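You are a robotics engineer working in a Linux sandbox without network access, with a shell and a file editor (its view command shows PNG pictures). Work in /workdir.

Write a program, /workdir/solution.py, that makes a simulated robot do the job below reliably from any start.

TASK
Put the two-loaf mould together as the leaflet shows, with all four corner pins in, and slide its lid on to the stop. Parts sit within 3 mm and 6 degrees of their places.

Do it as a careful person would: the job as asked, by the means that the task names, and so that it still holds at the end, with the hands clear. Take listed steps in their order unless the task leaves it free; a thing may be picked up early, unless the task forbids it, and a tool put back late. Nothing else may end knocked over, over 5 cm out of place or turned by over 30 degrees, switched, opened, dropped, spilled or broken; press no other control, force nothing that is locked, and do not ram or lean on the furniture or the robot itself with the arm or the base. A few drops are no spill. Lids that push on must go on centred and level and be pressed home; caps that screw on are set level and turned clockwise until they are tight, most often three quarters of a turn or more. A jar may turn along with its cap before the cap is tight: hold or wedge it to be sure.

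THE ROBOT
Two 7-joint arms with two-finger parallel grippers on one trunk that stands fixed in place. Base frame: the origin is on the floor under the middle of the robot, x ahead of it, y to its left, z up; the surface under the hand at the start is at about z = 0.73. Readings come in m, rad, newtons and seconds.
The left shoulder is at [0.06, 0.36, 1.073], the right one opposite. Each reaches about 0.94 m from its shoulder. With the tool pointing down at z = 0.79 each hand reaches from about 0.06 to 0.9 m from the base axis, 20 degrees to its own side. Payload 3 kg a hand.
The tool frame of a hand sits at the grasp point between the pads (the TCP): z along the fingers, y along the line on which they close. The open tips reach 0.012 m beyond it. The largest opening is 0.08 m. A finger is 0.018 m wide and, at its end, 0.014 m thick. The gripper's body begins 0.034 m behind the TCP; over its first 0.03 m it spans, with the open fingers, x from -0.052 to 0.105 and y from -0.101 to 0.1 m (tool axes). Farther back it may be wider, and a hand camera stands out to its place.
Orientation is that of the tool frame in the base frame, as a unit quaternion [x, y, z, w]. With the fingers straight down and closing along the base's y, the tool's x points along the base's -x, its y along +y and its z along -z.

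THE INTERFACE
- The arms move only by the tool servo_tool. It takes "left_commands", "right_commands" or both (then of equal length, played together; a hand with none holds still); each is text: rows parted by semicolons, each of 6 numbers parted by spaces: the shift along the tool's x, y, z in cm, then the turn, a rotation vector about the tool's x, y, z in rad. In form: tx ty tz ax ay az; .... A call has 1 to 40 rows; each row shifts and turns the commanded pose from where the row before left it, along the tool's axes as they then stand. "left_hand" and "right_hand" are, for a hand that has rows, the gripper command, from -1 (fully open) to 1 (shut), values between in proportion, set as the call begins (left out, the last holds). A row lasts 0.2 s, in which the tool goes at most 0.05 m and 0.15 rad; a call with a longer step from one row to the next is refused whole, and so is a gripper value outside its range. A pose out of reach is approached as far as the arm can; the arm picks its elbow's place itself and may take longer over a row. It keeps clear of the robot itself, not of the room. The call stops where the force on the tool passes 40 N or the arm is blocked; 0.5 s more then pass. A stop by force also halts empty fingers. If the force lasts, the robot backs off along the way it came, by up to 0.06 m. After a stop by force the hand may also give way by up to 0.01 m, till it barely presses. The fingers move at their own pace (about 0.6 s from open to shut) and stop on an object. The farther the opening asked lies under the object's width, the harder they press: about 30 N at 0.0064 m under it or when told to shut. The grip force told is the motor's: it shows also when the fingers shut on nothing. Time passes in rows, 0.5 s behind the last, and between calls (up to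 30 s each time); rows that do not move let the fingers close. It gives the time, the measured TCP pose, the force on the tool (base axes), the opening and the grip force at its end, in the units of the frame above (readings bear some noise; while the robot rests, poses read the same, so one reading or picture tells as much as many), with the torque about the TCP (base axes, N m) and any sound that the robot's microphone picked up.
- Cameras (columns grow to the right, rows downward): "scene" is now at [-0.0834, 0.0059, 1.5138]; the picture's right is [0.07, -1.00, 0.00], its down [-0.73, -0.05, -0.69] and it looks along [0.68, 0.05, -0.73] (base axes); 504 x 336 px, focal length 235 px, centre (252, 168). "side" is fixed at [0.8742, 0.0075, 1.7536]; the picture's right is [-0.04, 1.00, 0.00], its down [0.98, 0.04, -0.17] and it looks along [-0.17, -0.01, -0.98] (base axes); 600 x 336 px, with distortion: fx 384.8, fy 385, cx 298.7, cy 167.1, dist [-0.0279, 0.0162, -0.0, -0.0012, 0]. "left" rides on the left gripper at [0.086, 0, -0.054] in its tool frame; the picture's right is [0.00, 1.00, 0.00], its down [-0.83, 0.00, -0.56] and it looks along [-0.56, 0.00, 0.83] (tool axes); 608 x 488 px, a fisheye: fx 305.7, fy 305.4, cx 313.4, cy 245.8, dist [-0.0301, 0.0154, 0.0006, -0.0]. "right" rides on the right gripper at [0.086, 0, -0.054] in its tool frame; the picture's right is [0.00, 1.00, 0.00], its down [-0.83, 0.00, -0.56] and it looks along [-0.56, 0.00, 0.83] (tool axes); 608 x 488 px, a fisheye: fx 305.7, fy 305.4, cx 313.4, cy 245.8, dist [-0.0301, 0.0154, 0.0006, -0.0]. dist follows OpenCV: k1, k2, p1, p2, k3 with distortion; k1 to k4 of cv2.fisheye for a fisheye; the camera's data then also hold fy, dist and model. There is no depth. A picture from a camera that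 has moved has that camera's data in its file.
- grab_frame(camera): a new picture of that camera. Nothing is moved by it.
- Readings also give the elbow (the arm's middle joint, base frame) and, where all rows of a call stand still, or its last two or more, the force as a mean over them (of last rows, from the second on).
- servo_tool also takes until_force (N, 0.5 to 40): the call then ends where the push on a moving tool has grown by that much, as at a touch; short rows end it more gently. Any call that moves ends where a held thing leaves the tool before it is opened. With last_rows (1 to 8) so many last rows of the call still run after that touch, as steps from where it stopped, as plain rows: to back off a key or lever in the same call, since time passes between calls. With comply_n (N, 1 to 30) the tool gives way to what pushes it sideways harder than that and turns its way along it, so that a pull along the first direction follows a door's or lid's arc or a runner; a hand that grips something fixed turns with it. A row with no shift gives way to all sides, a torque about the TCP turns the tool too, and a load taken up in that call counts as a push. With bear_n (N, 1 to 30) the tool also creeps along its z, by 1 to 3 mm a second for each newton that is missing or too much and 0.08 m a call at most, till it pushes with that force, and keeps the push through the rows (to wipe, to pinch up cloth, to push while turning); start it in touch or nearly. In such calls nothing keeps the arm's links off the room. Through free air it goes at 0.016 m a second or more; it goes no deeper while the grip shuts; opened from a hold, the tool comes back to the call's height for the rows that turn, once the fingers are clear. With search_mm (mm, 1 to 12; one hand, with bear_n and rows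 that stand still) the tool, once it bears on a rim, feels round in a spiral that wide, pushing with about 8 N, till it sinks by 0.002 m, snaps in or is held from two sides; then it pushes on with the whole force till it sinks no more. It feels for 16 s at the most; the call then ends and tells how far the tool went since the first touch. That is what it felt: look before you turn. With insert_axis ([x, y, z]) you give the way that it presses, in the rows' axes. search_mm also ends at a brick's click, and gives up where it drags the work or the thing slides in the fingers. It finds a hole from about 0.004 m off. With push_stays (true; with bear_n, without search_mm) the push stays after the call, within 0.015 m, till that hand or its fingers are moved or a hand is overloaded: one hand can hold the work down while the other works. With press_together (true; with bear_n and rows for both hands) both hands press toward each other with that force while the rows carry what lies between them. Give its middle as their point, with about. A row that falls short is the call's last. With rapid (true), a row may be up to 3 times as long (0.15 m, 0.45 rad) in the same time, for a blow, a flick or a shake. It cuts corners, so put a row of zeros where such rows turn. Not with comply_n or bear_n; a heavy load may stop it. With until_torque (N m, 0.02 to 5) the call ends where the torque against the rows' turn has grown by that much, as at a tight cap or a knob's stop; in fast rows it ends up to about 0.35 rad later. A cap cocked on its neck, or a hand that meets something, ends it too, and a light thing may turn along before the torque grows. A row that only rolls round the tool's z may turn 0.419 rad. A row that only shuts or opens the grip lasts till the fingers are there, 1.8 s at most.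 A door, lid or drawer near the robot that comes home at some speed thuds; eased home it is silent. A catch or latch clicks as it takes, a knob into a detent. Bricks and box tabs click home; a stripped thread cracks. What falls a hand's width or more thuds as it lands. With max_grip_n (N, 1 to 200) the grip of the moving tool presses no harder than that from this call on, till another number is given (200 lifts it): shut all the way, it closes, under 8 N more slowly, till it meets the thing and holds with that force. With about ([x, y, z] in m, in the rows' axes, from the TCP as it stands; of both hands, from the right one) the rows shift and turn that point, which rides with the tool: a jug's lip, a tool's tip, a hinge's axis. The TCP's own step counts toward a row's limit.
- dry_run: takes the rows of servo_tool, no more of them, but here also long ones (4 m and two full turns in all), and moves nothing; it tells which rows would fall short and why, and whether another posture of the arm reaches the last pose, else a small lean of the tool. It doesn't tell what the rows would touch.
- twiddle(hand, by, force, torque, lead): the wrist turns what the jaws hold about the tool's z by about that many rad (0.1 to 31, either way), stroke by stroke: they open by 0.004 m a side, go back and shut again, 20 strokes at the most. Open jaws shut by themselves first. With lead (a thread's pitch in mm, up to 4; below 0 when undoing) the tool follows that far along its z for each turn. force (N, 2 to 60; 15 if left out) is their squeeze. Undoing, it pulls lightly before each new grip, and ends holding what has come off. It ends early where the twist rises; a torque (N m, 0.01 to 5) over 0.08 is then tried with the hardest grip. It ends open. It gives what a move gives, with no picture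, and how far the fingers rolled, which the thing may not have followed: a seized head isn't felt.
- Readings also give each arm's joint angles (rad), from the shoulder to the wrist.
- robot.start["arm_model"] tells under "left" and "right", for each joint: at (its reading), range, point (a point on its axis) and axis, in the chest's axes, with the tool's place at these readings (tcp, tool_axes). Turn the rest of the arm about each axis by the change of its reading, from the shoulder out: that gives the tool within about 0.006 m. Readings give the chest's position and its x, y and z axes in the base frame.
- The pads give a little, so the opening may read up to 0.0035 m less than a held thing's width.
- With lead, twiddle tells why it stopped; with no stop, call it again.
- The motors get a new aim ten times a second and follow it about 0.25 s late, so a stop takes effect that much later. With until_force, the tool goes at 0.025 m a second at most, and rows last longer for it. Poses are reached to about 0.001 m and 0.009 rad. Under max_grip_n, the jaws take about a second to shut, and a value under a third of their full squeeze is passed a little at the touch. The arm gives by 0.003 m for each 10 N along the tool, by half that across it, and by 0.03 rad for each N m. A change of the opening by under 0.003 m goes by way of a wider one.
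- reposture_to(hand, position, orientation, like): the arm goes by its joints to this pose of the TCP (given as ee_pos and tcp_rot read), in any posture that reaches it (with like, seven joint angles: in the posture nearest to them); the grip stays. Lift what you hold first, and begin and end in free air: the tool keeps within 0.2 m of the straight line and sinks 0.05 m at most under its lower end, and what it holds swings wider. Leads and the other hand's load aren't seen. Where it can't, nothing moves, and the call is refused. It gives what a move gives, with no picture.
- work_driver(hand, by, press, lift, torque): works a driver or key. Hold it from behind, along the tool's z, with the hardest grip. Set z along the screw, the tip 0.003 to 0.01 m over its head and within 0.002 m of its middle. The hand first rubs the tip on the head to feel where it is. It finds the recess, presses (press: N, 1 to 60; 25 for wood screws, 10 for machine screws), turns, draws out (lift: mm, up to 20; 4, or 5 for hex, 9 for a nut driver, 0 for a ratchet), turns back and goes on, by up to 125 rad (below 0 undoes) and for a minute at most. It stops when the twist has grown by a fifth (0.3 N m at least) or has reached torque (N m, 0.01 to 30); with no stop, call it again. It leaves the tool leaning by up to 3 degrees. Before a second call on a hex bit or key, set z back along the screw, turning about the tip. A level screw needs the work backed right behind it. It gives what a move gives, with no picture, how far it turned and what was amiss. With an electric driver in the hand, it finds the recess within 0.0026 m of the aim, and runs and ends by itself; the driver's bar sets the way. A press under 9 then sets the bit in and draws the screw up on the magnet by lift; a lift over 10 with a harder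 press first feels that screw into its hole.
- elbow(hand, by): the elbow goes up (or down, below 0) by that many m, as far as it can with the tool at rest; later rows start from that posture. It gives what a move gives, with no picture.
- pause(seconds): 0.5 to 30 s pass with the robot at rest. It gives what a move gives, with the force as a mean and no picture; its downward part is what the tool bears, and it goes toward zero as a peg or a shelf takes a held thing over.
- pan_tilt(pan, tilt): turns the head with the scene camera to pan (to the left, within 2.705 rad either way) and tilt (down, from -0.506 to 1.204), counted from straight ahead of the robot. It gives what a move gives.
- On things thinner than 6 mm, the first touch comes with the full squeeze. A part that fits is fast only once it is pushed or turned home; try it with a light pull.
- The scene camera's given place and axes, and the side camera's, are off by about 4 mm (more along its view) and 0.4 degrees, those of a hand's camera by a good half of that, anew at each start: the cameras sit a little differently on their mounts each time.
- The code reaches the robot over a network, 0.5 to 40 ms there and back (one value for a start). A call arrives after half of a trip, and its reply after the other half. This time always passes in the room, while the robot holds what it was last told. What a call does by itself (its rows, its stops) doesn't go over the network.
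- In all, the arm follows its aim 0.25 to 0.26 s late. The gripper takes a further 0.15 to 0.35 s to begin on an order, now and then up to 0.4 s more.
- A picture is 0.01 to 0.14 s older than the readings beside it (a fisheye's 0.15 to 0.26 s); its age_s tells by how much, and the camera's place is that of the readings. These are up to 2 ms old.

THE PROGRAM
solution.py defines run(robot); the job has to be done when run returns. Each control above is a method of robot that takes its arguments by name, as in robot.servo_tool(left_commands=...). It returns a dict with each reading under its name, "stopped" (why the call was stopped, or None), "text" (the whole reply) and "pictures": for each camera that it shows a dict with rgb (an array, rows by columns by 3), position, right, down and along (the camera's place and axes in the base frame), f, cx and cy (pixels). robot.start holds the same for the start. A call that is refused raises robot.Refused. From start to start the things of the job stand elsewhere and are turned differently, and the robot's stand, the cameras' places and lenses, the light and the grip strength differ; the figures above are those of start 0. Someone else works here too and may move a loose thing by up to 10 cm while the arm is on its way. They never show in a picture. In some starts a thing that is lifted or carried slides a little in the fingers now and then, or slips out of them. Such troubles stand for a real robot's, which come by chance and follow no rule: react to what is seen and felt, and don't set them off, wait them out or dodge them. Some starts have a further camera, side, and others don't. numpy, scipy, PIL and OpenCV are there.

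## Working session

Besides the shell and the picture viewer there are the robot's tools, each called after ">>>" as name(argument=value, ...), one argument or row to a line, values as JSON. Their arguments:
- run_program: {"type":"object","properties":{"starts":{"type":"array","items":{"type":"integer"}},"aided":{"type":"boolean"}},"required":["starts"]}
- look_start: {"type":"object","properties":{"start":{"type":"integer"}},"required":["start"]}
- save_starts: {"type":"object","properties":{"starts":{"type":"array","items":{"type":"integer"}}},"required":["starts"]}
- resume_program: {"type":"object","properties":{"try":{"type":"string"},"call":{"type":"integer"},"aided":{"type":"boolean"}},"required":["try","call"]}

Start 0 reads:
t: 0.0
left_ee_pos: [0.4945, 0.2525, 1.064]
left_tcp_rot: [0.0, 1.0, 0.0, 0.0]
left_wrist_force: [0.2, 0.0, -0.1]
left_wrist_torque: [-0.02, 0.01, -0.01]
left_width: 0.0798
left_grasp_force: 0.2
left_joint angles: [0.12, -0.293, 0.117, 2.407, 0.04, 1.026, 0.211]
left_elbow: [0.0451, 0.3538, 1.4004]
right_ee_pos: [0.5735, -0.2176, 1.0417]
right_tcp_rot: [0.0, 1.0, 0.0, 0.0]
right_wrist_force: [0.5, 0.6, -0.5]
right_wrist_torque: [0.01, 0.0, -0.02]
right_width: 0.0801
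right_grasp_force: 0.1
right_joint angles: [0.197, -0.012, 0.073, 2.162, 0.002, 0.991, 0.271]
right_elbow: [0.1377, -0.3399, 1.3902]
chest position: [-0.0001, 0.0001, 1.0729]
chest axes: [[1.0, -0.0004, 0.0], [0.0004, 1.0, 0.0], [0.0, 0.0, 1.0]]
head pan, tilt: [0.072, 0.813]
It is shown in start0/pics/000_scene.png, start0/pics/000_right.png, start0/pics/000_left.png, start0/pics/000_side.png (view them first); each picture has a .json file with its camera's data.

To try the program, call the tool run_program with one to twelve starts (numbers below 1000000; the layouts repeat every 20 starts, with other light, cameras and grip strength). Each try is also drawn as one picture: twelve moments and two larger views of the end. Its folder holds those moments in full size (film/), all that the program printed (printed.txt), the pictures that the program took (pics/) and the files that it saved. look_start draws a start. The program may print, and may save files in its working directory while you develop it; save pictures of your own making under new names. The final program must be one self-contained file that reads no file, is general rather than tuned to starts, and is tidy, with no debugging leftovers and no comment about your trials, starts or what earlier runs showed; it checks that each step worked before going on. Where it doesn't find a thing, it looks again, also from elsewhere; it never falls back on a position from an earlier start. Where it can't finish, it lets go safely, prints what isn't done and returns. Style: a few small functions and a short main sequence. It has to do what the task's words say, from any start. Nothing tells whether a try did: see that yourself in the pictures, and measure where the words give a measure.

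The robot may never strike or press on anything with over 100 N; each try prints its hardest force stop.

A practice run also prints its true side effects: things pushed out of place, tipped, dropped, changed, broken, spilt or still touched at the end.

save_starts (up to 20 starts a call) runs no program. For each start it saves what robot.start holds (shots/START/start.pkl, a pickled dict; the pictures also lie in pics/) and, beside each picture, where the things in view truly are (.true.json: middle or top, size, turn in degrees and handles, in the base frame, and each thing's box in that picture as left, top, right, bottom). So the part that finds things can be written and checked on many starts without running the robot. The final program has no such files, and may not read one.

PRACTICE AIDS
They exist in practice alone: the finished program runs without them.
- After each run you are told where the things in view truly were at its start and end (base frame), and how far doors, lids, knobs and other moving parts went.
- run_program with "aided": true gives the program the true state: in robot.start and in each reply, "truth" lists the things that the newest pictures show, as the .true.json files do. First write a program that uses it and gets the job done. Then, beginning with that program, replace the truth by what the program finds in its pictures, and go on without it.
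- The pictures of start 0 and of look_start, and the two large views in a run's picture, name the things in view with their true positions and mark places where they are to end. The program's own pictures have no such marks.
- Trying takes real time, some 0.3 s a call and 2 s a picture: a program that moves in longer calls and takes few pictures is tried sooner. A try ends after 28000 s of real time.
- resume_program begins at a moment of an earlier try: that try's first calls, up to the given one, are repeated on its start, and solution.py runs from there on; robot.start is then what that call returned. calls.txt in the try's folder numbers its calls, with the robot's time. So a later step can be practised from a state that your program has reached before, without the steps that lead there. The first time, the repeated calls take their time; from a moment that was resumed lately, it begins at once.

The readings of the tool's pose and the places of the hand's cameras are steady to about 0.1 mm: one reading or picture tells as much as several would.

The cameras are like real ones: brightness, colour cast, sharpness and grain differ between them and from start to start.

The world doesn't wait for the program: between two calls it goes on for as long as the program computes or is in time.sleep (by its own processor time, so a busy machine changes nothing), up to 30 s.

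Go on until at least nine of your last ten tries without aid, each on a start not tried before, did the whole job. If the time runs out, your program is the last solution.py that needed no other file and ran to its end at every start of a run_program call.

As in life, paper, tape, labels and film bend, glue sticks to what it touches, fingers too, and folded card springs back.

```bash
cd /workdir; ls -laR . | head -50; cat start0/pics/*.json
```

```text
.:
total 16
drwxr-xr-x  4 agent agent 4096 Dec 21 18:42 .
drwxr-xr-x 22 root  root  4096 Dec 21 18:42 ..
drwxr-xr-x  2 agent agent 4096 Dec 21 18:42 pics
drwxr-xr-x  3 agent agent 4096 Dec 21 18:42 start0

./pics:
total 8
drwxr-xr-x 2 agent agent 4096 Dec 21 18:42 .
drwxr-xr-x 4 agent agent 4096 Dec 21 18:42 ..

./start0:
total 12
drwxr-xr-x 3 agent agent 4096 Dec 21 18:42 .
drwxr-xr-x 4 agent agent 4096 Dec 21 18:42 ..
drwxr-xr-x 2 agent agent 4096 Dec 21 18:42 pics

./start0/pics:
total 1356
drwxr-xr-x 2 agent agent   4096 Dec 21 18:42 .
drwxr-xr-x 3 agent agent   4096 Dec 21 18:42 ..
-rw-r--r-- 1 agent agent    269 Jan  1  1970 000_left.json
-rw-r--r-- 1 agent agent 384690 Jan  1  1970 000_left.png
-rw-r--r-- 1 agent agent    270 Jan  1  1970 000_right.json
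-rw-r--r-- 1 agent agent 411496 Jan  1  1970 000_right.png
-rw-r--r-- 1 agent agent    199 Jan  1  1970 000_scene.json
-rw-r--r-- 1 agent agent 268832 Jan  1  1970 000_scene.png
-rw-r--r-- 1 agent agent    272 Jan  1  1970 000_side.json
-rw-r--r-- 1 agent agent 291938 Jan  1  1970 000_side.png
{"position": [0.4083, 0.2526, 1.1188], "right": [0.0005, 1.0, -0.0009], "down": [0.8268, 0.0001, 0.5626], "along": [0.5626, -0.001, -0.8268], "f": 305.7, "cx": 313.4, "cy": 245.8, "fy": 305.4, "dist": [-0.0301, 0.0154, 0.0006, -0.0], "model": "fisheye", "age_s": 0.237}{"position": [0.4877, -0.2179, 1.0955], "right": [0.0005, 1.0, -0.0009], "down": [0.8269, 0.0001, 0.5622], "along": [0.5622, -0.001, -0.8269], "f": 305.7, "cx": 313.4, "cy": 245.8, "fy": 305.4, "dist": [-0.0301, 0.0154, 0.0006, -0.0], "model": "fisheye", "age_s": 0.218}{"position": [-0.0834, 0.0059, 1.5138], "right": [0.0716, -0.9974, 0.0], "down": [-0.7253, -0.0521, -0.6865], "along": [0.6847, 0.0492, -0.7272], "f": 235.2, "cx": 252.0, "cy": 168.0, "age_s": 0.034}{"position": [0.8742, 0.0075, 1.7536], "right": [-0.0442, 0.999, 0.0], "down": [0.984, 0.0436, -0.1725], "along": [-0.1724, -0.0076, -0.985], "f": 384.8, "cx": 298.7, "cy": 167.1, "fy": 385.0, "dist": [-0.0279, 0.0162, -0.0, -0.0012, 0], "model": "radial", "age_s": 0.088}
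```

View /workdir/start0/pics/000_scene.png

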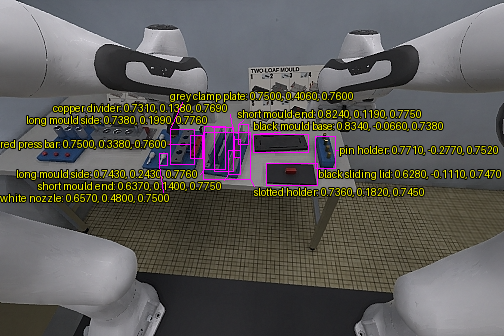

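View /workdir/start0/pics/000_right.png

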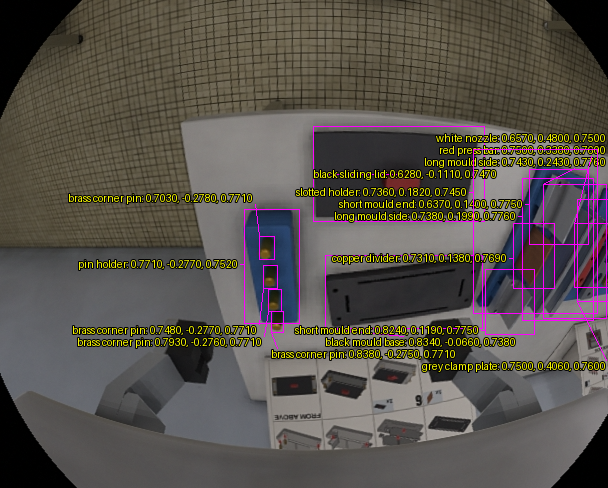

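View /workdir/start0/pics/000_left.png

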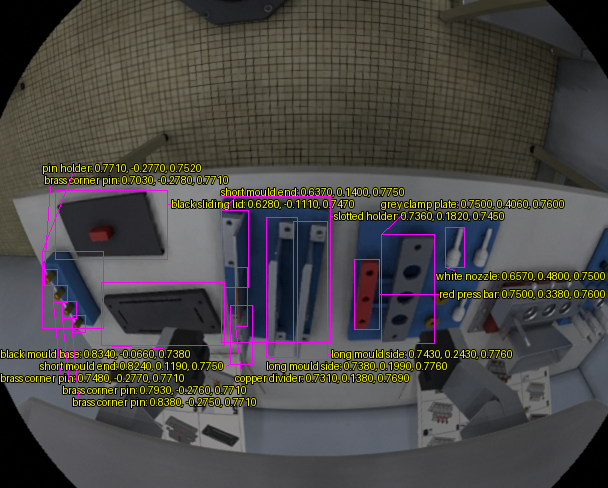

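View /workdir/start0/pics/000_side.png

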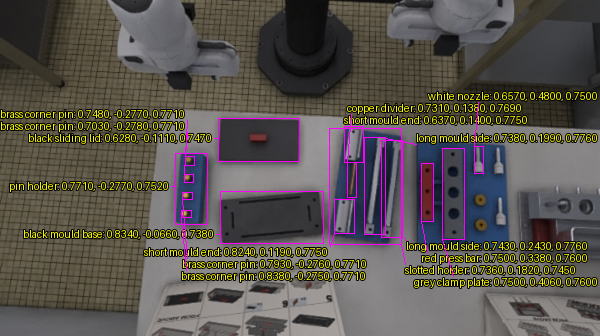

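>>> save_starts(
  starts=[0,1,2,3,4,5,6,7,8,9,10,11,12,13,14,15,16,17,18,19],
)

```text
shots/0: start.pkl, pics/000_scene.true.json, pics/000_right.true.json, pics/000_left.true.json, pics/000_side.true.json
shots/1: start.pkl, pics/000_scene.true.json, pics/000_right.true.json, pics/000_left.true.json, pics/000_side.true.json
shots/2: start.pkl, pics/000_scene.true.json, pics/000_right.true.json, pics/000_left.true.json, pics/000_side.true.json
shots/3: start.pkl, pics/000_scene.true.json, pics/000_right.true.json, pics/000_left.true.json, pics/000_side.true.json
shots/4: start.pkl, pics/000_scene.true.json, pics/000_right.true.json, pics/000_left.true.json, pics/000_side.true.json
shots/5: start.pkl, pics/000_scene.true.json, pics/000_right.true.json, pics/000_left.true.json, pics/000_side.true.json
shots/6: start.pkl, pics/000_scene.true.json, pics/000_right.true.json, pics/000_left.true.json, pics/000_side.true.json
shots/7: start.pkl, pics/000_scene.true.json, pics/000_right.true.json, pics/000_left.true.json, pics/000_side.true.json
shots/8: start.pkl, pics/000_scene.true.json, pics/000_right.true.json, pics/000_left.true.json, pics/000_side.true.json
shots/9: start.pkl, pics/000_scene.true.json, pics/000_right.true.json, pics/000_left.true.json, pics/000_side.true.json
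shots/10: start.pkl, pics/000_scene.true.json, pics/000_right.true.json, pics/000_left.true.json, pics/000_side.true.json
shots/11: start.pkl, pics/000_scene.true.json, pics/000_right.true.json, pics/000_left.true.json, pics/000_side.true.json
shots/12: start.pkl, pics/000_scene.true.json, pics/000_right.true.json, pics/000_left.true.json, pics/000_side.true.json
shots/13: start.pkl, pics/000_scene.true.json, pics/000_right.true.json, pics/000_left.true.json, pics/000_side.true.json
shots/14: start.pkl, pics/000_scene.true.json, pics/000_right.true.json, pics/000_left.true.json, pics/000_side.true.json
shots/15: start.pkl, pics/000_scene.true.json, pics/000_right.true.json, pics/000_left.true.json, pics/000_side.true.json
shots/16: start.pkl, pics/000_scene.true.json, pics/000_right.true.json, pics/000_left.true.json, pics/000_side.true.json
shots/17: start.pkl, pics/000_scene.true.json, pics/000_right.true.json, pics/000_left.true.json, pics/000_side.true.json
shots/18: start.pkl, pics/000_scene.true.json, pics/000_right.true.json, pics/000_left.true.json, pics/000_side.true.json
shots/19: start.pkl, pics/000_scene.true.json, pics/000_right.true.json, pics/000_left.true.json, pics/000_side.true.json
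```

```bash
cd /workdir; ls -R shots | head -40; nproc; free -g; python3 -V; python3 -c "import cv2,scipy,numpy;print(cv2.__version__,scipy.__version__,numpy.__version__)"; pip list 2>/dev/null
```

```text
shots:
0
1
10
11
12
13
14
15
16
17
18
19
2
3
4
5
6
7
8
9

shots/0:
pics
start.pkl

shots/0/pics:
000_left.json
000_left.png
000_left.true.json
000_right.json
000_right.png
000_right.true.json
000_scene.json
000_scene.png
000_scene.true.json
000_side.json
000_side.png
000_side.true.json

2
               total        used        free      shared  buff/cache   available
Mem:               3           0           3           0           0           3
Swap:              0           0           0
Python 3.13.15
4.12.0 1.16.1 2.3.5
```

```bash
cd /workdir; cat shots/0/pics/000_side.true.json; echo; python3 -c "
import pickle
s=pickle.load(open('shots/0/start.pkl','rb'))
for k,v in s.items():
    if k=='pictures':
        for c,p in v.items(): print(c,{a:(b if a!='rgb' else b.shape) for a,b in p.items()})
    else: print(k,repr(v))
"
```

```text
{"time_s": 0.0, "things": [{"name": "black mould base", "centre": [0.834, -0.066, 0.738], "size": [0.262, 0.112, 0.016], "yaw": -82.0, "tilt": 0, "foot_top_z": [0.73, 0.746], "box": [220, 191, 323, 243]}, {"name": "black sliding lid", "centre": [0.628, -0.111, 0.747], "size": [0.215, 0.115, 0.034], "yaw": -88.0, "tilt": 0, "foot_top_z": [0.73, 0.764], "box": [218, 118, 299, 161]}, {"name": "long mould side", "centre": [0.738, 0.199, 0.776], "size": [0.256, 0.028, 0.08], "yaw": -6.0, "tilt": 0, "foot_top_z": [0.735, 0.816], "box": [364, 137, 385, 234]}, {"name": "short mould end", "centre": [0.637, 0.14, 0.775], "size": [0.083, 0.03, 0.08], "yaw": -6.0, "tilt": 0, "foot_top_z": [0.735, 0.816], "box": [344, 126, 363, 162]}, {"name":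 "long mould side", "centre": [0.743, 0.243, 0.776], "size": [0.256, 0.028, 0.08], "yaw": -6.0, "tilt": 0, "foot_top_z": [0.735, 0.816], "box": [381, 140, 402, 237]}, {"name": "short mould end", "centre": [0.824, 0.119, 0.775], "size": [0.083, 0.03, 0.08], "yaw": -6.0, "tilt": 0, "foot_top_z": [0.735, 0.816], "box": [334, 199, 354, 233]}, {"name": "copper divider", "centre": [0.731, 0.138, 0.769], "size": [0.082, 0.004, 0.068], "yaw": -6.0, "tilt": 0, "foot_top_z": [0.735, 0.803], "box": [347, 162, 356, 197]}, {"name": "brass corner pin", "centre": [0.703, -0.278, 0.771], "size": [0.016, 0.016, 0.068], "yaw": -89.0, "tilt": 0, "foot_top_z": [0.737, 0.805], "box": [185, 156, 194, 165]}, {"name": "brass corner pin", "centre": [0.748, -0.277, 0.771], "size": [0.016, 0.016, 0.068], "yaw": -89.0, "tilt": 0, "foot_top_z": [0.737, 0.805], "box": [184, 174, 193, 182]}, {"name": "brass corner pin", "centre": [0.793, -0.276, 0.771], "size": [0.016, 0.016, 0.068], "yaw": -89.0, "tilt": 0, "foot_top_z": [0.737, 0.805], "box": [182, 192, 192, 199]}, {"name": "brass corner pin", "centre": [0.838, -0.275, 0.771], "size": [0.016, 0.016, 0.068], "yaw": -89.0, "tilt": 0, "foot_top_z": [0.737, 0.805], "box": [181, 210, 191, 217]}, {"name": "pin holder", "centre": [0.771, -0.277, 0.752], "size": [0.18, 0.06, 0.045], "yaw": 1.0, "tilt": 0, "foot_top_z": [0.73, 0.775], "box": [175, 153, 207, 224]}, {"name": "red press bar", "centre": [0.75, 0.338, 0.76], "size": [0.15, 0.026, 0.012], "yaw": 0.0, "tilt": 0, "foot_top_z": [0.754, 0.766], "box": [421, 163, 433, 221]}, {"name": "slotted holder", "centre": [0.736, 0.182, 0.745], "size": [0.29, 0.155, 0.03], "yaw": -6.0, "tilt": 0, "foot_top_z": [0.73, 0.76], "box": [329, 128, 401, 244]}, {"name": "white nozzle", "centre": [0.657, 0.48, 0.75], "size":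 [0.022, 0.022, 0.07], "yaw": -90.0, "tilt": 90, "foot_top_z": [0.739, 0.761], "box": [474, 146, 483, 173]}, {"name": "grey clamp plate", "centre": [0.75, 0.406, 0.76], "size": [0.236, 0.05, 0.012], "yaw": 0.0, "tilt": 0, "foot_top_z": [0.754, 0.766], "box": [442, 148, 464, 239]}]}
stopped None
text 't: 0.0\nleft_ee_pos: [0.4945, 0.2525, 1.064]\nleft_tcp_rot: [0.0, 1.0, 0.0, 0.0]\nleft_wrist_force: [0.2, 0.0, -0.1]\nleft_wrist_torque: [-0.02, 0.01, -0.01]\nleft_width: 0.0798\nleft_grasp_force: 0.2\nleft_joint angles: [0.12, -0.293, 0.117, 2.407, 0.04, 1.026, 0.211]\nleft_elbow: [0.0451, 0.3538, 1.4004]\nright_ee_pos: [0.5735, -0.2176, 1.0417]\nright_tcp_rot: [0.0, 1.0, 0.0, 0.0]\nright_wrist_force: [0.5, 0.6, -0.5]\nright_wrist_torque: [0.01, 0.0, -0.02]\nright_width: 0.0801\nright_grasp_force: 0.1\nright_joint angles: [0.197, -0.012, 0.073, 2.162, 0.002, 0.991, 0.271]\nright_elbow: [0.1377, -0.3399, 1.3902]\nchest position: [-0.0001, 0.0001, 1.0729]\nchest axes: [[1.0, -0.0004, 0.0], [0.0004, 1.0, 0.0], [0.0, 0.0, 1.0]]\nhead pan, tilt: [0.072, 0.813]'
t 0.0
left_ee_pos [0.4945, 0.2525, 1.064]
left_tcp_rot [0.0, 1.0, 0.0, 0.0]
left_wrist_force [0.2, 0.0, -0.1]
left_wrist_torque [-0.02, 0.01, -0.01]
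left_width 0.0798
left_grasp_force 0.2
left_joint angles [0.12, -0.293, 0.117, 2.407, 0.04, 1.026, 0.211]
left_elbow [0.0451, 0.3538, 1.4004]
right_ee_pos [0.5735, -0.2176, 1.0417]
right_tcp_rot [0.0, 1.0, 0.0, 0.0]
right_wrist_force [0.5, 0.6, -0.5]
right_wrist_torque [0.01, 0.0, -0.02]
right_width 0.0801
right_grasp_force 0.1
right_joint angles [0.197, -0.012, 0.073, 2.162, 0.002, 0.991, 0.271]
right_elbow [0.1377, -0.3399, 1.3902]
chest position [-0.0001, 0.0001, 1.0729]
chest axes [[1.0, -0.0004, 0.0], [0.0004, 1.0, 0.0], [0.0, 0.0, 1.0]]
head pan, tilt [0.072, 0.813]
scene {'position': array([-0.0834,  0.0059,  1.5138]), 'right': array([ 0.0716, -0.9974,  0.    ]), 'down': array([-0.7253, -0.0521, -0.6865]), 'along': array([ 0.6847,  0.0492, -0.7272]), 'f': 235.2, 'cx': 252.0, 'cy': 168.0, 'age_s': 0.034, 'rgb': (336, 504, 3)}
right {'position': array([ 0.4877, -0.2179,  1.0955]), 'right': array([ 5.e-04,  1.e+00, -9.e-04]), 'down': array([8.269e-01, 1.000e-04, 5.622e-01]), 'along': array([ 0.5622, -0.001 , -0.8269]), 'f': 305.7, 'cx': 313.4, 'cy': 245.8, 'fy': 305.4, 'dist': array([-0.0301,  0.0154,  0.0006, -0.    ]), 'model': 'fisheye', 'age_s': 0.218, 'rgb': (488, 608, 3)}
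left {'position': array([0.4083, 0.2526, 1.1188]), 'right': array([ 5.e-04,  1.e+00, -9.e-04]), 'down': array([8.268e-01, 1.000e-04, 5.626e-01]), 'along': array([ 0.5626, -0.001 , -0.8268]), 'f': 305.7, 'cx': 313.4, 'cy': 245.8, 'fy': 305.4, 'dist': array([-0.0301,  0.0154,  0.0006, -0.    ]), 'model': 'fisheye', 'age_s': 0.237, 'rgb': (488, 608, 3)}
side {'position': array([0.8742, 0.0075, 1.7536]), 'right': array([-0.0442,  0.999 ,  0.    ]), 'down': array([ 0.984 ,  0.0436, -0.1725]), 'along': array([-0.1724, -0.0076, -0.985 ]), 'f': 384.8, 'cx': 298.7, 'cy': 167.1, 'fy': 385.0, 'dist': array([-0.0279,  0.0162, -0.    , -0.0012,  0.    ]), 'model': 'radial', 'age_s': 0.088, 'rgb': (336, 600, 3)}
arm_model {'left': {'at': [0.11973, -0.29374, 0.11676, 2.40698, 0.03944, 1.02678, 0.21066], 'range': [[-2.86234, 2.86234], [-1.72788, 1.72788], [-2.86234, 2.86234], [0.10472, 3.03687], [-2.86234, 2.86234], [-0.57596, 3.12414], [-3.64774, 2.07694]], 'point': [[0.06, 0.36, 0.0], [0.06, 0.36, 0.0], [-0.0308, 0.3709, 0.3025], [0.0459, 0.352, 0.3262], [0.4082, 0.271, 0.198], [0.4082, 0.271, 0.198], [0.4943, 0.2526, 0.091]], 'axis': [[0.0, 0.0, -1.0], [0.1194, 0.9928, 0.0], [0.2874, -0.0346, -0.9572], [0.2293, 0.9728, 0.0337], [-0.8366, 0.1793, 0.5176], [0.2095, 0.9778, 0.0], [-0.0001, 0.0, 1.0]], 'slides': [False, False, False, False, False, False, False], 'tcp': [0.4943, 0.2526, -0.009], 'tool_axes': [[-1.0, 0.0004, -0.0001], [0.0004, 1.0, 0.0], [0.0001, 0.0, -1.0]]}, 'right': {'at': [0.19775, -0.01239, 0.0733, 2.16316, 0.00105, 0.99082, 0.2707], 'range': [[-2.86234, 2.86234], [-1.72788, 1.72788], [-2.86234, 2.86234], [0.10472, 3.03687], [-2.86234, 2.86234], [-0.57596, 3.12414], [-3.64774, 2.07694]], 'point': [[0.06, -0.36, 0.0], [0.06, -0.36, 0.0], [0.0562, -0.3608, 0.316], [0.1357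, -0.3387, 0.317], [0.4887, -0.2407, 0.1756], [0.4887, -0.2407, 0.1756], [0.5735, -0.2172, 0.0686]], 'axis': [[0.0, 0.0, 1.0], [-0.1965, 0.9805, 0.0], [-0.0121, -0.0024, 0.9999], [-0.2677, 0.9635, -0.0009], [0.8061, 0.2234, -0.548], [-0.2671, 0.9637, 0.0], [0.0, 0.0, -1.0]], 'slides': [False, False, False, False, False, False, False], 'tcp': [0.5735, -0.2172, -0.0314], 'tool_axes': [[-1.0, 0.0003, 0.0], [0.0003, 1.0, 0.0], [0.0, 0.0, -1.0]]}}
```

```bash
cd /workdir; python3 -c "
import json,glob
for s in range(20):
    th={}
    for f in sorted(glob.glob(f'shots/{s}/pics/*.true.json')):
        d=json.load(open(f))
        print(s,f.split('_')[-1],type(d),len(d),end='; ')
    print()
"; mkdir -p v; python3 -c "
from PIL import Image
for c in ['scene','right','left','side']:
    im=Image.open(f'shots/0/pics/000_{c}.png'); im.resize((im.width*2,im.height*2),Image.LANCZOS).save(f'v/s0_{c}.png')
"
```

```text
0 left.true.json <class 'dict'> 2; 0 right.true.json <class 'dict'> 2; 0 scene.true.json <class 'dict'> 2; 0 side.true.json <class 'dict'> 2; 
1 left.true.json <class 'dict'> 2; 1 right.true.json <class 'dict'> 2; 1 scene.true.json <class 'dict'> 2; 1 side.true.json <class 'dict'> 2; 
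2 left.true.json <class 'dict'> 2; 2 right.true.json <class 'dict'> 2; 2 scene.true.json <class 'dict'> 2; 2 side.true.json <class 'dict'> 2; 
3 left.true.json <class 'dict'> 2; 3 right.true.json <class 'dict'> 2; 3 scene.true.json <class 'dict'> 2; 3 side.true.json <class 'dict'> 2; 
4 left.true.json <class 'dict'> 2; 4 right.true.json <class 'dict'> 2; 4 scene.true.json <class 'dict'> 2; 4 side.true.json <class 'dict'> 2; 
5 left.true.json <class 'dict'> 2; 5 right.true.json <class 'dict'> 2; 5 scene.true.json <class 'dict'> 2; 5 side.true.json <class 'dict'> 2; 
6 left.true.json <class 'dict'> 2; 6 right.true.json <class 'dict'> 2; 6 scene.true.json <class 'dict'> 2; 6 side.true.json <class 'dict'> 2; 
7 left.true.json <class 'dict'> 2; 7 right.true.json <class 'dict'> 2; 7 scene.true.json <class 'dict'> 2; 7 side.true.json <class 'dict'> 2; 
8 left.true.json <class 'dict'> 2; 8 right.true.json <class 'dict'> 2; 8 scene.true.json <class 'dict'> 2; 8 side.true.json <class 'dict'> 2; 
9 left.true.json <class 'dict'> 2; 9 right.true.json <class 'dict'> 2; 9 scene.true.json <class 'dict'> 2; 9 side.true.json <class 'dict'> 2; 
10 left.true.json <class 'dict'> 2; 10 right.true.json <class 'dict'> 2; 10 scene.true.json <class 'dict'> 2; 10 side.true.json <class 'dict'> 2; 
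11 left.true.json <class 'dict'> 2; 11 right.true.json <class 'dict'> 2; 11 scene.true.json <class 'dict'> 2; 11 side.true.json <class 'dict'> 2; 
12 left.true.json <class 'dict'> 2; 12 right.true.json <class 'dict'> 2; 12 scene.true.json <class 'dict'> 2; 12 side.true.json <class 'dict'> 2; 
13 left.true.json <class 'dict'> 2; 13 right.true.json <class 'dict'> 2; 13 scene.true.json <class 'dict'> 2; 13 side.true.json <class 'dict'> 2; 
14 left.true.json <class 'dict'> 2; 14 right.true.json <class 'dict'> 2; 14 scene.true.json <class 'dict'> 2; 14 side.true.json <class 'dict'> 2; 
15 left.true.json <class 'dict'> 2; 15 right.true.json <class 'dict'> 2; 15 scene.true.json <class 'dict'> 2; 15 side.true.json <class 'dict'> 2; 
16 left.true.json <class 'dict'> 2; 16 right.true.json <class 'dict'> 2; 16 scene.true.json <class 'dict'> 2; 16 side.true.json <class 'dict'> 2; 
17 left.true.json <class 'dict'> 2; 17 right.true.json <class 'dict'> 2; 17 scene.true.json <class 'dict'> 2; 17 side.true.json <class 'dict'> 2; 
18 left.true.json <class 'dict'> 2; 18 right.true.json <class 'dict'> 2; 18 scene.true.json <class 'dict'> 2; 18 side.true.json <class 'dict'> 2; 
19 left.true.json <class 'dict'> 2; 19 right.true.json <class 'dict'> 2; 19 scene.true.json <class 'dict'> 2; 19 side.true.json <class 'dict'> 2; 
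```

```bash
cd /workdir; cat > truth.py <<'E'
import json,glob
def things(s):
    out=[]
    for f in sorted(glob.glob(f'shots/{s}/pics/*.true.json')):
        for t in json.load(open(f))['things']:
            if not any(o['name']==t['name'] and o['centre']==t['centre'] for o in out): out.append(t)
    return out
E
python3 -c "
from truth import *
for s in range(20):
    print('---',s)
    for t in sorted(things(s),key=lambda t:t['name']):
        if any(k in t['name'] for k in ['mould','lid','holder','divider']): print('  ',t['name'],t['centre'],t['size'],t['yaw'],t['foot_top_z'])
    print('   other',sorted(set(t['name'] for t in things(s) if not any(k in t['name'] for k in ['mould','lid','holder','divider']))))
"; python3 -c "
from PIL import Image
W=Image.new('RGB',(1800,336*4))
for k in range(2):
  W=Image.new('RGB',(1800,336*4))
  for i in range(10):
    s=k*10+i
    W.paste(Image.open(f'shots/{s}/pics/000_side.png'),((i%3)*600,(i//3)*336))
  W.save(f'v/sides{k}.png')
"
```

```text
--- 0
   black mould base [0.834, -0.066, 0.738] [0.262, 0.112, 0.016] -82.0 [0.73, 0.746]
   black sliding lid [0.628, -0.111, 0.747] [0.215, 0.115, 0.034] -88.0 [0.73, 0.764]
   copper divider [0.731, 0.138, 0.769] [0.082, 0.004, 0.068] -6.0 [0.735, 0.803]
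   long mould side [0.738, 0.199, 0.776] [0.256, 0.028, 0.08] -6.0 [0.735, 0.816]
   long mould side [0.743, 0.243, 0.776] [0.256, 0.028, 0.08] -6.0 [0.735, 0.816]
   pin holder [0.771, -0.277, 0.752] [0.18, 0.06, 0.045] 1.0 [0.73, 0.775]
   short mould end [0.637, 0.14, 0.775] [0.083, 0.03, 0.08] -6.0 [0.735, 0.816]
   short mould end [0.824, 0.119, 0.775] [0.083, 0.03, 0.08] -6.0 [0.735, 0.816]
   slotted holder [0.736, 0.182, 0.745] [0.29, 0.155, 0.03] -6.0 [0.73, 0.76]
   other ['brass corner pin', 'grey clamp plate', 'red press bar', 'white nozzle']
--- 1
   black mould base [0.842, -0.077, 0.738] [0.262, 0.112, 0.016] -89.0 [0.73, 0.746]
   black sliding lid [0.662, -0.105, 0.747] [0.215, 0.115, 0.034] -100.0 [0.73, 0.764]
   copper divider [0.741, 0.157, 0.769] [0.082, 0.004, 0.068] -8.0 [0.735, 0.803]
   long mould side [0.75, 0.218, 0.776] [0.256, 0.028, 0.08] -8.0 [0.735, 0.816]
   long mould side [0.756, 0.262, 0.776] [0.256, 0.028, 0.08] -8.0 [0.735, 0.816]
   pin holder [0.744, -0.304, 0.752] [0.18, 0.06, 0.045] -17.0 [0.73, 0.775]
   short mould end [0.647, 0.162, 0.775] [0.083, 0.03, 0.08] -8.0 [0.735, 0.816]
   short mould end [0.833, 0.136, 0.775] [0.083, 0.03, 0.08] -8.0 [0.735, 0.816]
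   slotted holder [0.747, 0.201, 0.745] [0.29, 0.155, 0.03] -8.0 [0.73, 0.76]
   other ['brass corner pin', 'grey clamp plate', 'red press bar', 'white nozzle']
--- 2
   black mould base [0.816, -0.109, 0.738] [0.262, 0.112, 0.016] -95.0 [0.73, 0.746]
   black sliding lid [0.659, -0.098, 0.747] [0.215, 0.115, 0.034] -82.0 [0.73, 0.764]
   copper divider [0.723, 0.15, 0.769] [0.082, 0.004, 0.068] -13.0 [0.735, 0.803]
   long mould side [0.737, 0.211, 0.776] [0.256, 0.028, 0.08] -13.0 [0.735, 0.816]
   long mould side [0.747, 0.254, 0.776] [0.256, 0.028, 0.08] -13.0 [0.735, 0.816]
   pin holder [0.784, -0.318, 0.752] [0.18, 0.06, 0.045] 8.0 [0.73, 0.775]
   short mould end [0.629, 0.163, 0.775] [0.083, 0.03, 0.08] -13.0 [0.735, 0.816]
   short mould end [0.813, 0.121, 0.775] [0.083, 0.03, 0.08] -13.0 [0.735, 0.816]
   slotted holder [0.733, 0.194, 0.745] [0.29, 0.155, 0.03] -13.0 [0.73, 0.76]
   other ['brass corner pin', 'grey clamp plate', 'red press bar', 'white nozzle']
--- 3
   black mould base [0.804, -0.099, 0.738] [0.262, 0.112, 0.016] -92.0 [0.73, 0.746]
   black sliding lid [0.655, -0.069, 0.747] [0.215, 0.115, 0.034] -94.0 [0.73, 0.764]
   copper divider [0.822, 0.166, 0.769] [0.082, 0.004, 0.068] 5.0 [0.735, 0.803]
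   long mould side [0.817, 0.228, 0.776] [0.256, 0.028, 0.08] 5.0 [0.735, 0.816]
   long mould side [0.813, 0.272, 0.776] [0.256, 0.028, 0.08] 5.0 [0.735, 0.816]
   pin holder [0.726, -0.297, 0.752] [0.18, 0.06, 0.045] 4.0 [0.73, 0.775]
   short mould end [0.729, 0.15, 0.775] [0.083, 0.03, 0.08] 5.0 [0.735, 0.816]
   short mould end [0.916, 0.166, 0.775] [0.083, 0.03, 0.08] 5.0 [0.735, 0.816]
   other ['brass corner pin', 'grey clamp plate', 'red press bar']
--- 4
   black mould base [0.811, -0.11, 0.738] [0.262, 0.112, 0.016] -88.0 [0.73, 0.746]
   black sliding lid [0.638, -0.082, 0.747] [0.215, 0.115, 0.034] -97.0 [0.73, 0.764]
   copper divider [0.76, 0.143, 0.769] [0.082, 0.004, 0.068] -6.0 [0.735, 0.803]
   long mould side [0.766, 0.205, 0.776] [0.256, 0.028, 0.08] -6.0 [0.735, 0.816]
   long mould side [0.77, 0.248, 0.776] [0.256, 0.028, 0.08] -6.0 [0.735, 0.816]
   short mould end [0.665, 0.144, 0.775] [0.083, 0.03, 0.08] -6.0 [0.735, 0.816]
   short mould end [0.852, 0.126, 0.775] [0.083, 0.03, 0.08] -6.0 [0.735, 0.816]
   slotted holder [0.764, 0.188, 0.745] [0.29, 0.155, 0.03] -6.0 [0.73, 0.76]
   other ['brass corner pin', 'grey clamp plate', 'red press bar', 'ribbed drying board', 'white nozzle']
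--- 5
   black mould base [0.843, -0.077, 0.738] [0.262, 0.112, 0.016] -96.0 [0.73, 0.746]
   black sliding lid [0.669, -0.1, 0.747] [0.215, 0.115, 0.034] -75.0 [0.73, 0.764]
   copper divider [0.728, 0.149, 0.769] [0.082, 0.004, 0.068] -12.0 [0.735, 0.803]
   long mould side [0.741, 0.209, 0.776] [0.256, 0.028, 0.08] -12.0 [0.735, 0.816]
   long mould side [0.751, 0.252, 0.776] [0.256, 0.028, 0.08] -12.0 [0.735, 0.816]
   pin holder [0.679, -0.303, 0.752] [0.18, 0.06, 0.045] 1.0 [0.73, 0.775]
   short mould end [0.635, 0.161, 0.775] [0.083, 0.03, 0.08] -12.0 [0.735, 0.816]
   short mould end [0.818, 0.121, 0.775] [0.083, 0.03, 0.08] -12.0 [0.735, 0.816]
   slotted holder [0.738, 0.193, 0.745] [0.29, 0.155, 0.03] -12.0 [0.73, 0.76]
   other ['brass corner pin', 'grey clamp plate', 'red press bar']
--- 6
   black mould base [0.8, -0.091, 0.738] [0.262, 0.112, 0.016] -91.0 [0.73, 0.746]
   black sliding lid [0.642, -0.104, 0.747] [0.215, 0.115, 0.034] -92.0 [0.73, 0.764]
   copper divider [0.817, 0.17, 0.769] [0.082, 0.004, 0.068] 4.0 [0.735, 0.803]
   long mould side [0.812, 0.232, 0.776] [0.256, 0.028, 0.08] 4.0 [0.735, 0.816]
   long mould side [0.809, 0.276, 0.776] [0.256, 0.028, 0.08] 4.0 [0.735, 0.816]
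   pin holder [0.697, -0.302, 0.752] [0.18, 0.06, 0.045] 6.0 [0.73, 0.775]
   short mould end [0.723, 0.155, 0.775] [0.083, 0.03, 0.08] 4.0 [0.735, 0.816]
   short mould end [0.911, 0.169, 0.775] [0.083, 0.03, 0.08] 4.0 [0.735, 0.816]
   slotted holder [0.813, 0.215, 0.745] [0.29, 0.155, 0.03] 4.0 [0.73, 0.76]
   other ['brass corner pin', 'grey clamp plate', 'red press bar', 'white nozzle']
--- 7
   black mould base [0.855, -0.076, 0.738] [0.262, 0.112, 0.016] -105.0 [0.73, 0.746]
   black sliding lid [0.669, -0.114, 0.747] [0.215, 0.115, 0.034] -104.0 [0.73, 0.764]
   copper divider [0.736, 0.158, 0.769] [0.082, 0.004, 0.068] -3.0 [0.735, 0.803]
   long mould side [0.739, 0.22, 0.776] [0.256, 0.028, 0.08] -3.0 [0.735, 0.816]
   long mould side [0.741, 0.264, 0.776] [0.256, 0.028, 0.08] -3.0 [0.735, 0.816]
   pin holder [0.677, -0.29, 0.752] [0.18, 0.06, 0.045] 3.0 [0.73, 0.775]
   short mould end [0.642, 0.154, 0.775] [0.083, 0.03, 0.08] -3.0 [0.735, 0.816]
   short mould end [0.83, 0.146, 0.775] [0.083, 0.03, 0.08] -3.0 [0.735, 0.816]
   slotted holder [0.738, 0.203, 0.745] [0.29, 0.155, 0.03] -3.0 [0.73, 0.76]
   other ['brass corner pin', 'grey clamp plate', 'red press bar', 'white nozzle']
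--- 8
   black mould base [0.846, -0.087, 0.738] [0.262, 0.112, 0.016] -83.0 [0.73, 0.746]
   black sliding lid [0.692, -0.009, 0.747] [0.215, 0.115, 0.034] -92.0 [0.73, 0.764]
   copper divider [0.717, 0.166, 0.769] [0.082, 0.004, 0.068] 3.0 [0.735, 0.803]
   long mould side [0.714, 0.227, 0.776] [0.256, 0.028, 0.08] 3.0 [0.735, 0.816]
   long mould side [0.712, 0.271, 0.776] [0.256, 0.028, 0.08] 3.0 [0.735, 0.816]
   pin holder [0.664, -0.266, 0.752] [0.18, 0.06, 0.045] 21.0 [0.73, 0.775]
   short mould end [0.624, 0.153, 0.775] [0.083, 0.03, 0.08] 3.0 [0.735, 0.816]
   short mould end [0.812, 0.162, 0.775] [0.083, 0.03, 0.08] 3.0 [0.735, 0.816]
   slotted holder [0.715, 0.21, 0.745] [0.29, 0.155, 0.03] 3.0 [0.73, 0.76]
   other ['brass corner pin', 'grey clamp plate', 'red press bar', 'white nozzle']
--- 9
   black mould base [0.816, -0.075, 0.738] [0.262, 0.112, 0.016] -84.0 [0.73, 0.746]
   black sliding lid [0.63, -0.051, 0.747] [0.215, 0.115, 0.034] -93.0 [0.73, 0.764]
   copper divider [0.759, 0.148, 0.769] [0.082, 0.004, 0.068] 12.0 [0.735, 0.803]
   long mould side [0.746, 0.208, 0.776] [0.256, 0.028, 0.08] 12.0 [0.735, 0.816]
   long mould side [0.738, 0.251, 0.776] [0.256, 0.028, 0.08] 12.0 [0.735, 0.816]
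   short mould end [0.669, 0.121, 0.775] [0.083, 0.03, 0.08] 12.0 [0.735, 0.816]
   short mould end [0.853, 0.159, 0.775] [0.083, 0.03, 0.08] 12.0 [0.735, 0.816]
   slotted holder [0.75, 0.192, 0.745] [0.29, 0.155, 0.03] 12.0 [0.73, 0.76]
   other ['brass corner pin', 'grey clamp plate', 'red press bar', 'ribbed drying board', 'white nozzle']
--- 10
   black mould base [0.815, -0.081, 0.738] [0.262, 0.112, 0.016] -97.0 [0.73, 0.746]
   black sliding lid [0.647, -0.115, 0.747] [0.215, 0.115, 0.034] -94.0 [0.73, 0.764]
   copper divider [0.816, 0.131, 0.769] [0.082, 0.004, 0.068] 5.0 [0.735, 0.803]
   long mould side [0.811, 0.193, 0.776] [0.256, 0.028, 0.08] 5.0 [0.735, 0.816]
   long mould side [0.808, 0.237, 0.776] [0.256, 0.028, 0.08] 5.0 [0.735, 0.816]
   pin holder [0.687, -0.292, 0.752] [0.18, 0.06, 0.045] -12.0 [0.73, 0.775]
   short mould end [0.723, 0.116, 0.775] [0.083, 0.03, 0.08] 5.0 [0.735, 0.816]
   short mould end [0.911, 0.131, 0.775] [0.083, 0.03, 0.08] 5.0 [0.735, 0.816]
   other ['brass corner pin', 'brass thumb nut', 'steel barrel', 'white nozzle']
--- 11
   black mould base [0.84, -0.095, 0.738] [0.262, 0.112, 0.016] -74.0 [0.73, 0.746]
   black sliding lid [0.643, -0.118, 0.747] [0.215, 0.115, 0.034] -80.0 [0.73, 0.764]
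   copper divider [0.748, 0.16, 0.769] [0.082, 0.004, 0.068] 1.0 [0.735, 0.803]
   long mould side [0.746, 0.222, 0.776] [0.256, 0.028, 0.08] 1.0 [0.735, 0.816]
   long mould side [0.746, 0.266, 0.776] [0.256, 0.028, 0.08] 1.0 [0.735, 0.816]
   pin holder [0.695, -0.33, 0.752] [0.18, 0.06, 0.045] 1.0 [0.73, 0.775]
   short mould end [0.654, 0.151, 0.775] [0.083, 0.03, 0.08] 1.0 [0.735, 0.816]
   short mould end [0.842, 0.154, 0.775] [0.083, 0.03, 0.08] 1.0 [0.735, 0.816]
   slotted holder [0.747, 0.205, 0.745] [0.29, 0.155, 0.03] 1.0 [0.73, 0.76]
   other ['brass corner pin', 'grey clamp plate', 'red press bar', 'white nozzle']
--- 12
   black mould base [0.811, -0.074, 0.738] [0.262, 0.112, 0.016] -94.0 [0.73, 0.746]
   black sliding lid [0.658, -0.075, 0.747] [0.215, 0.115, 0.034] -95.0 [0.73, 0.764]
   copper divider [0.816, 0.157, 0.769] [0.082, 0.004, 0.068] 6.0 [0.735, 0.803]
   long mould side [0.81, 0.219, 0.776] [0.256, 0.028, 0.08] 6.0 [0.735, 0.816]
   long mould side [0.805, 0.263, 0.776] [0.256, 0.028, 0.08] 6.0 [0.735, 0.816]
   short mould end [0.723, 0.14, 0.775] [0.083, 0.03, 0.08] 6.0 [0.735, 0.816]
   short mould end [0.91, 0.158, 0.775] [0.083, 0.03, 0.08] 6.0 [0.735, 0.816]
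   slotted holder [0.811, 0.202, 0.745] [0.29, 0.155, 0.03] 6.0 [0.73, 0.76]
   other ['brass corner pin', 'grey clamp plate', 'red press bar', 'ribbed drying board', 'white nozzle']
--- 13
   black mould base [0.808, -0.075, 0.738] [0.262, 0.112, 0.016] -93.0 [0.73, 0.746]
   black sliding lid [0.643, -0.03, 0.747] [0.215, 0.115, 0.034] -83.0 [0.73, 0.764]
   copper divider [0.798, 0.154, 0.769] [0.082, 0.004, 0.068] 1.0 [0.735, 0.803]
   long mould side [0.797, 0.216, 0.776] [0.256, 0.028, 0.08] 1.0 [0.735, 0.816]
   long mould side [0.797, 0.26, 0.776] [0.256, 0.028, 0.08] 1.0 [0.735, 0.816]
   short mould end [0.704, 0.145, 0.775] [0.083, 0.03, 0.08] 1.0 [0.735, 0.816]
   short mould end [0.892, 0.148, 0.775] [0.083, 0.03, 0.08] 1.0 [0.735, 0.816]
   slotted holder [0.798, 0.199, 0.745] [0.29, 0.155, 0.03] 1.0 [0.73, 0.76]
   other ['brass corner pin', 'grey clamp plate', 'red press bar', 'ribbed drying board', 'white nozzle']
--- 14
   black mould base [0.82, -0.08, 0.738] [0.262, 0.112, 0.016] -103.0 [0.73, 0.746]
   black sliding lid [0.63, -0.02, 0.747] [0.215, 0.115, 0.034] -87.0 [0.73, 0.764]
   copper divider [0.733, 0.164, 0.769] [0.082, 0.004, 0.068] -1.0 [0.735, 0.803]
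   long mould side [0.734, 0.226, 0.776] [0.256, 0.028, 0.08] -1.0 [0.735, 0.816]
   long mould side [0.735, 0.27, 0.776] [0.256, 0.028, 0.08] -1.0 [0.735, 0.816]
   pin holder [0.681, -0.294, 0.752] [0.18, 0.06, 0.045] -2.0 [0.73, 0.775]
   short mould end [0.639, 0.157, 0.775] [0.083, 0.03, 0.08] -1.0 [0.735, 0.816]
   short mould end [0.827, 0.155, 0.775] [0.083, 0.03, 0.08] -1.0 [0.735, 0.816]
   slotted holder [0.734, 0.209, 0.745] [0.29, 0.155, 0.03] -1.0 [0.73, 0.76]
   other ['brass corner pin', 'grey clamp plate', 'red press bar', 'white nozzle']
--- 15
   black mould base [0.809, -0.083, 0.738] [0.262, 0.112, 0.016] -84.0 [0.73, 0.746]
   black sliding lid [0.641, -0.051, 0.747] [0.215, 0.115, 0.034] -83.0 [0.73, 0.764]
   copper divider [0.78, 0.142, 0.769] [0.082, 0.004, 0.068] -7.0 [0.735, 0.803]
   long mould side [0.787, 0.203, 0.776] [0.256, 0.028, 0.08] -7.0 [0.735, 0.816]
   long mould side [0.793, 0.247, 0.776] [0.256, 0.028, 0.08] -7.0 [0.735, 0.816]
   short mould end [0.685, 0.145, 0.775] [0.083, 0.03, 0.08] -7.0 [0.735, 0.816]
   short mould end [0.872, 0.122, 0.775] [0.083, 0.03, 0.08] -7.0 [0.735, 0.816]
   slotted holder [0.785, 0.186, 0.745] [0.29, 0.155, 0.03] -7.0 [0.73, 0.76]
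   other ['brass corner pin', 'grey clamp plate', 'red press bar', 'ribbed drying board', 'white nozzle']
--- 16
   black mould base [0.81, -0.072, 0.738] [0.262, 0.112, 0.016] -95.0 [0.73, 0.746]
   black sliding lid [0.657, -0.099, 0.747] [0.215, 0.115, 0.034] -89.0 [0.73, 0.764]
   copper divider [0.777, 0.143, 0.769] [0.082, 0.004, 0.068] -5.0 [0.735, 0.803]
   long mould side [0.782, 0.205, 0.776] [0.256, 0.028, 0.08] -5.0 [0.735, 0.816]
   long mould side [0.786, 0.249, 0.776] [0.256, 0.028, 0.08] -5.0 [0.735, 0.816]
   pin holder [0.824, -0.266, 0.752] [0.18, 0.06, 0.045] -2.0 [0.73, 0.775]
   short mould end [0.683, 0.143, 0.775] [0.083, 0.03, 0.08] -5.0 [0.735, 0.816]
   short mould end [0.87, 0.127, 0.775] [0.083, 0.03, 0.08] -5.0 [0.735, 0.816]
   other ['brass corner pin', 'white nozzle']
--- 17
   black mould base [0.83, -0.083, 0.738] [0.262, 0.112, 0.016] -89.0 [0.73, 0.746]
   black sliding lid [0.632, -0.04, 0.747] [0.215, 0.115, 0.034] -94.0 [0.73, 0.764]
   copper divider [0.746, 0.158, 0.769] [0.082, 0.004, 0.068] -7.0 [0.735, 0.803]
   long mould side [0.753, 0.22, 0.776] [0.256, 0.028, 0.08] -7.0 [0.735, 0.816]
   long mould side [0.759, 0.263, 0.776] [0.256, 0.028, 0.08] -7.0 [0.735, 0.816]
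   pin holder [0.74, -0.33, 0.752] [0.18, 0.06, 0.045] -2.0 [0.73, 0.775]
   short mould end [0.651, 0.162, 0.775] [0.083, 0.03, 0.08] -7.0 [0.735, 0.816]
   short mould end [0.838, 0.138, 0.775] [0.083, 0.03, 0.08] -7.0 [0.735, 0.816]
   slotted holder [0.751, 0.203, 0.745] [0.29, 0.155, 0.03] -7.0 [0.73, 0.76]
   other ['brass corner pin', 'grey clamp plate', 'red press bar', 'white nozzle']
--- 18
   black mould base [0.837, -0.052, 0.738] [0.262, 0.112, 0.016] -90.0 [0.73, 0.746]
   black sliding lid [0.656, -0.032, 0.747] [0.215, 0.115, 0.034] -107.0 [0.73, 0.764]
   copper divider [0.733, 0.154, 0.769] [0.082, 0.004, 0.068] -4.0 [0.735, 0.803]
   long mould side [0.737, 0.215, 0.776] [0.256, 0.028, 0.08] -4.0 [0.735, 0.816]
   long mould side [0.74, 0.259, 0.776] [0.256, 0.028, 0.08] -4.0 [0.735, 0.816]
   pin holder [0.739, -0.283, 0.752] [0.18, 0.06, 0.045] 8.0 [0.73, 0.775]
   short mould end [0.638, 0.152, 0.775] [0.083, 0.03, 0.08] -4.0 [0.735, 0.816]
   short mould end [0.826, 0.139, 0.775] [0.083, 0.03, 0.08] -4.0 [0.735, 0.816]
   slotted holder [0.736, 0.198, 0.745] [0.29, 0.155, 0.03] -4.0 [0.73, 0.76]
   other ['brass corner pin', 'grey clamp plate', 'red press bar', 'white nozzle']
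--- 19
   black mould base [0.833, -0.086, 0.738] [0.262, 0.112, 0.016] -71.0 [0.73, 0.746]
   black sliding lid [0.655, -0.095, 0.747] [0.215, 0.115, 0.034] -84.0 [0.73, 0.764]
   copper divider [0.717, 0.154, 0.769] [0.082, 0.004, 0.068] -4.0 [0.735, 0.803]
   long mould side [0.721, 0.216, 0.776] [0.256, 0.028, 0.08] -4.0 [0.735, 0.816]
   long mould side [0.724, 0.26, 0.776] [0.256, 0.028, 0.08] -4.0 [0.735, 0.816]
   pin holder [0.73, -0.324, 0.752] [0.18, 0.06, 0.045] -2.0 [0.73, 0.775]
   short mould end [0.622, 0.152, 0.775] [0.083, 0.03, 0.08] -4.0 [0.735, 0.816]
   short mould end [0.81, 0.139, 0.775] [0.083, 0.03, 0.08] -4.0 [0.735, 0.816]
   slotted holder [0.72, 0.199, 0.745] [0.29, 0.155, 0.03] -4.0 [0.73, 0.76]
   other ['brass corner pin', 'grey clamp plate', 'red press bar', 'white nozzle']
```

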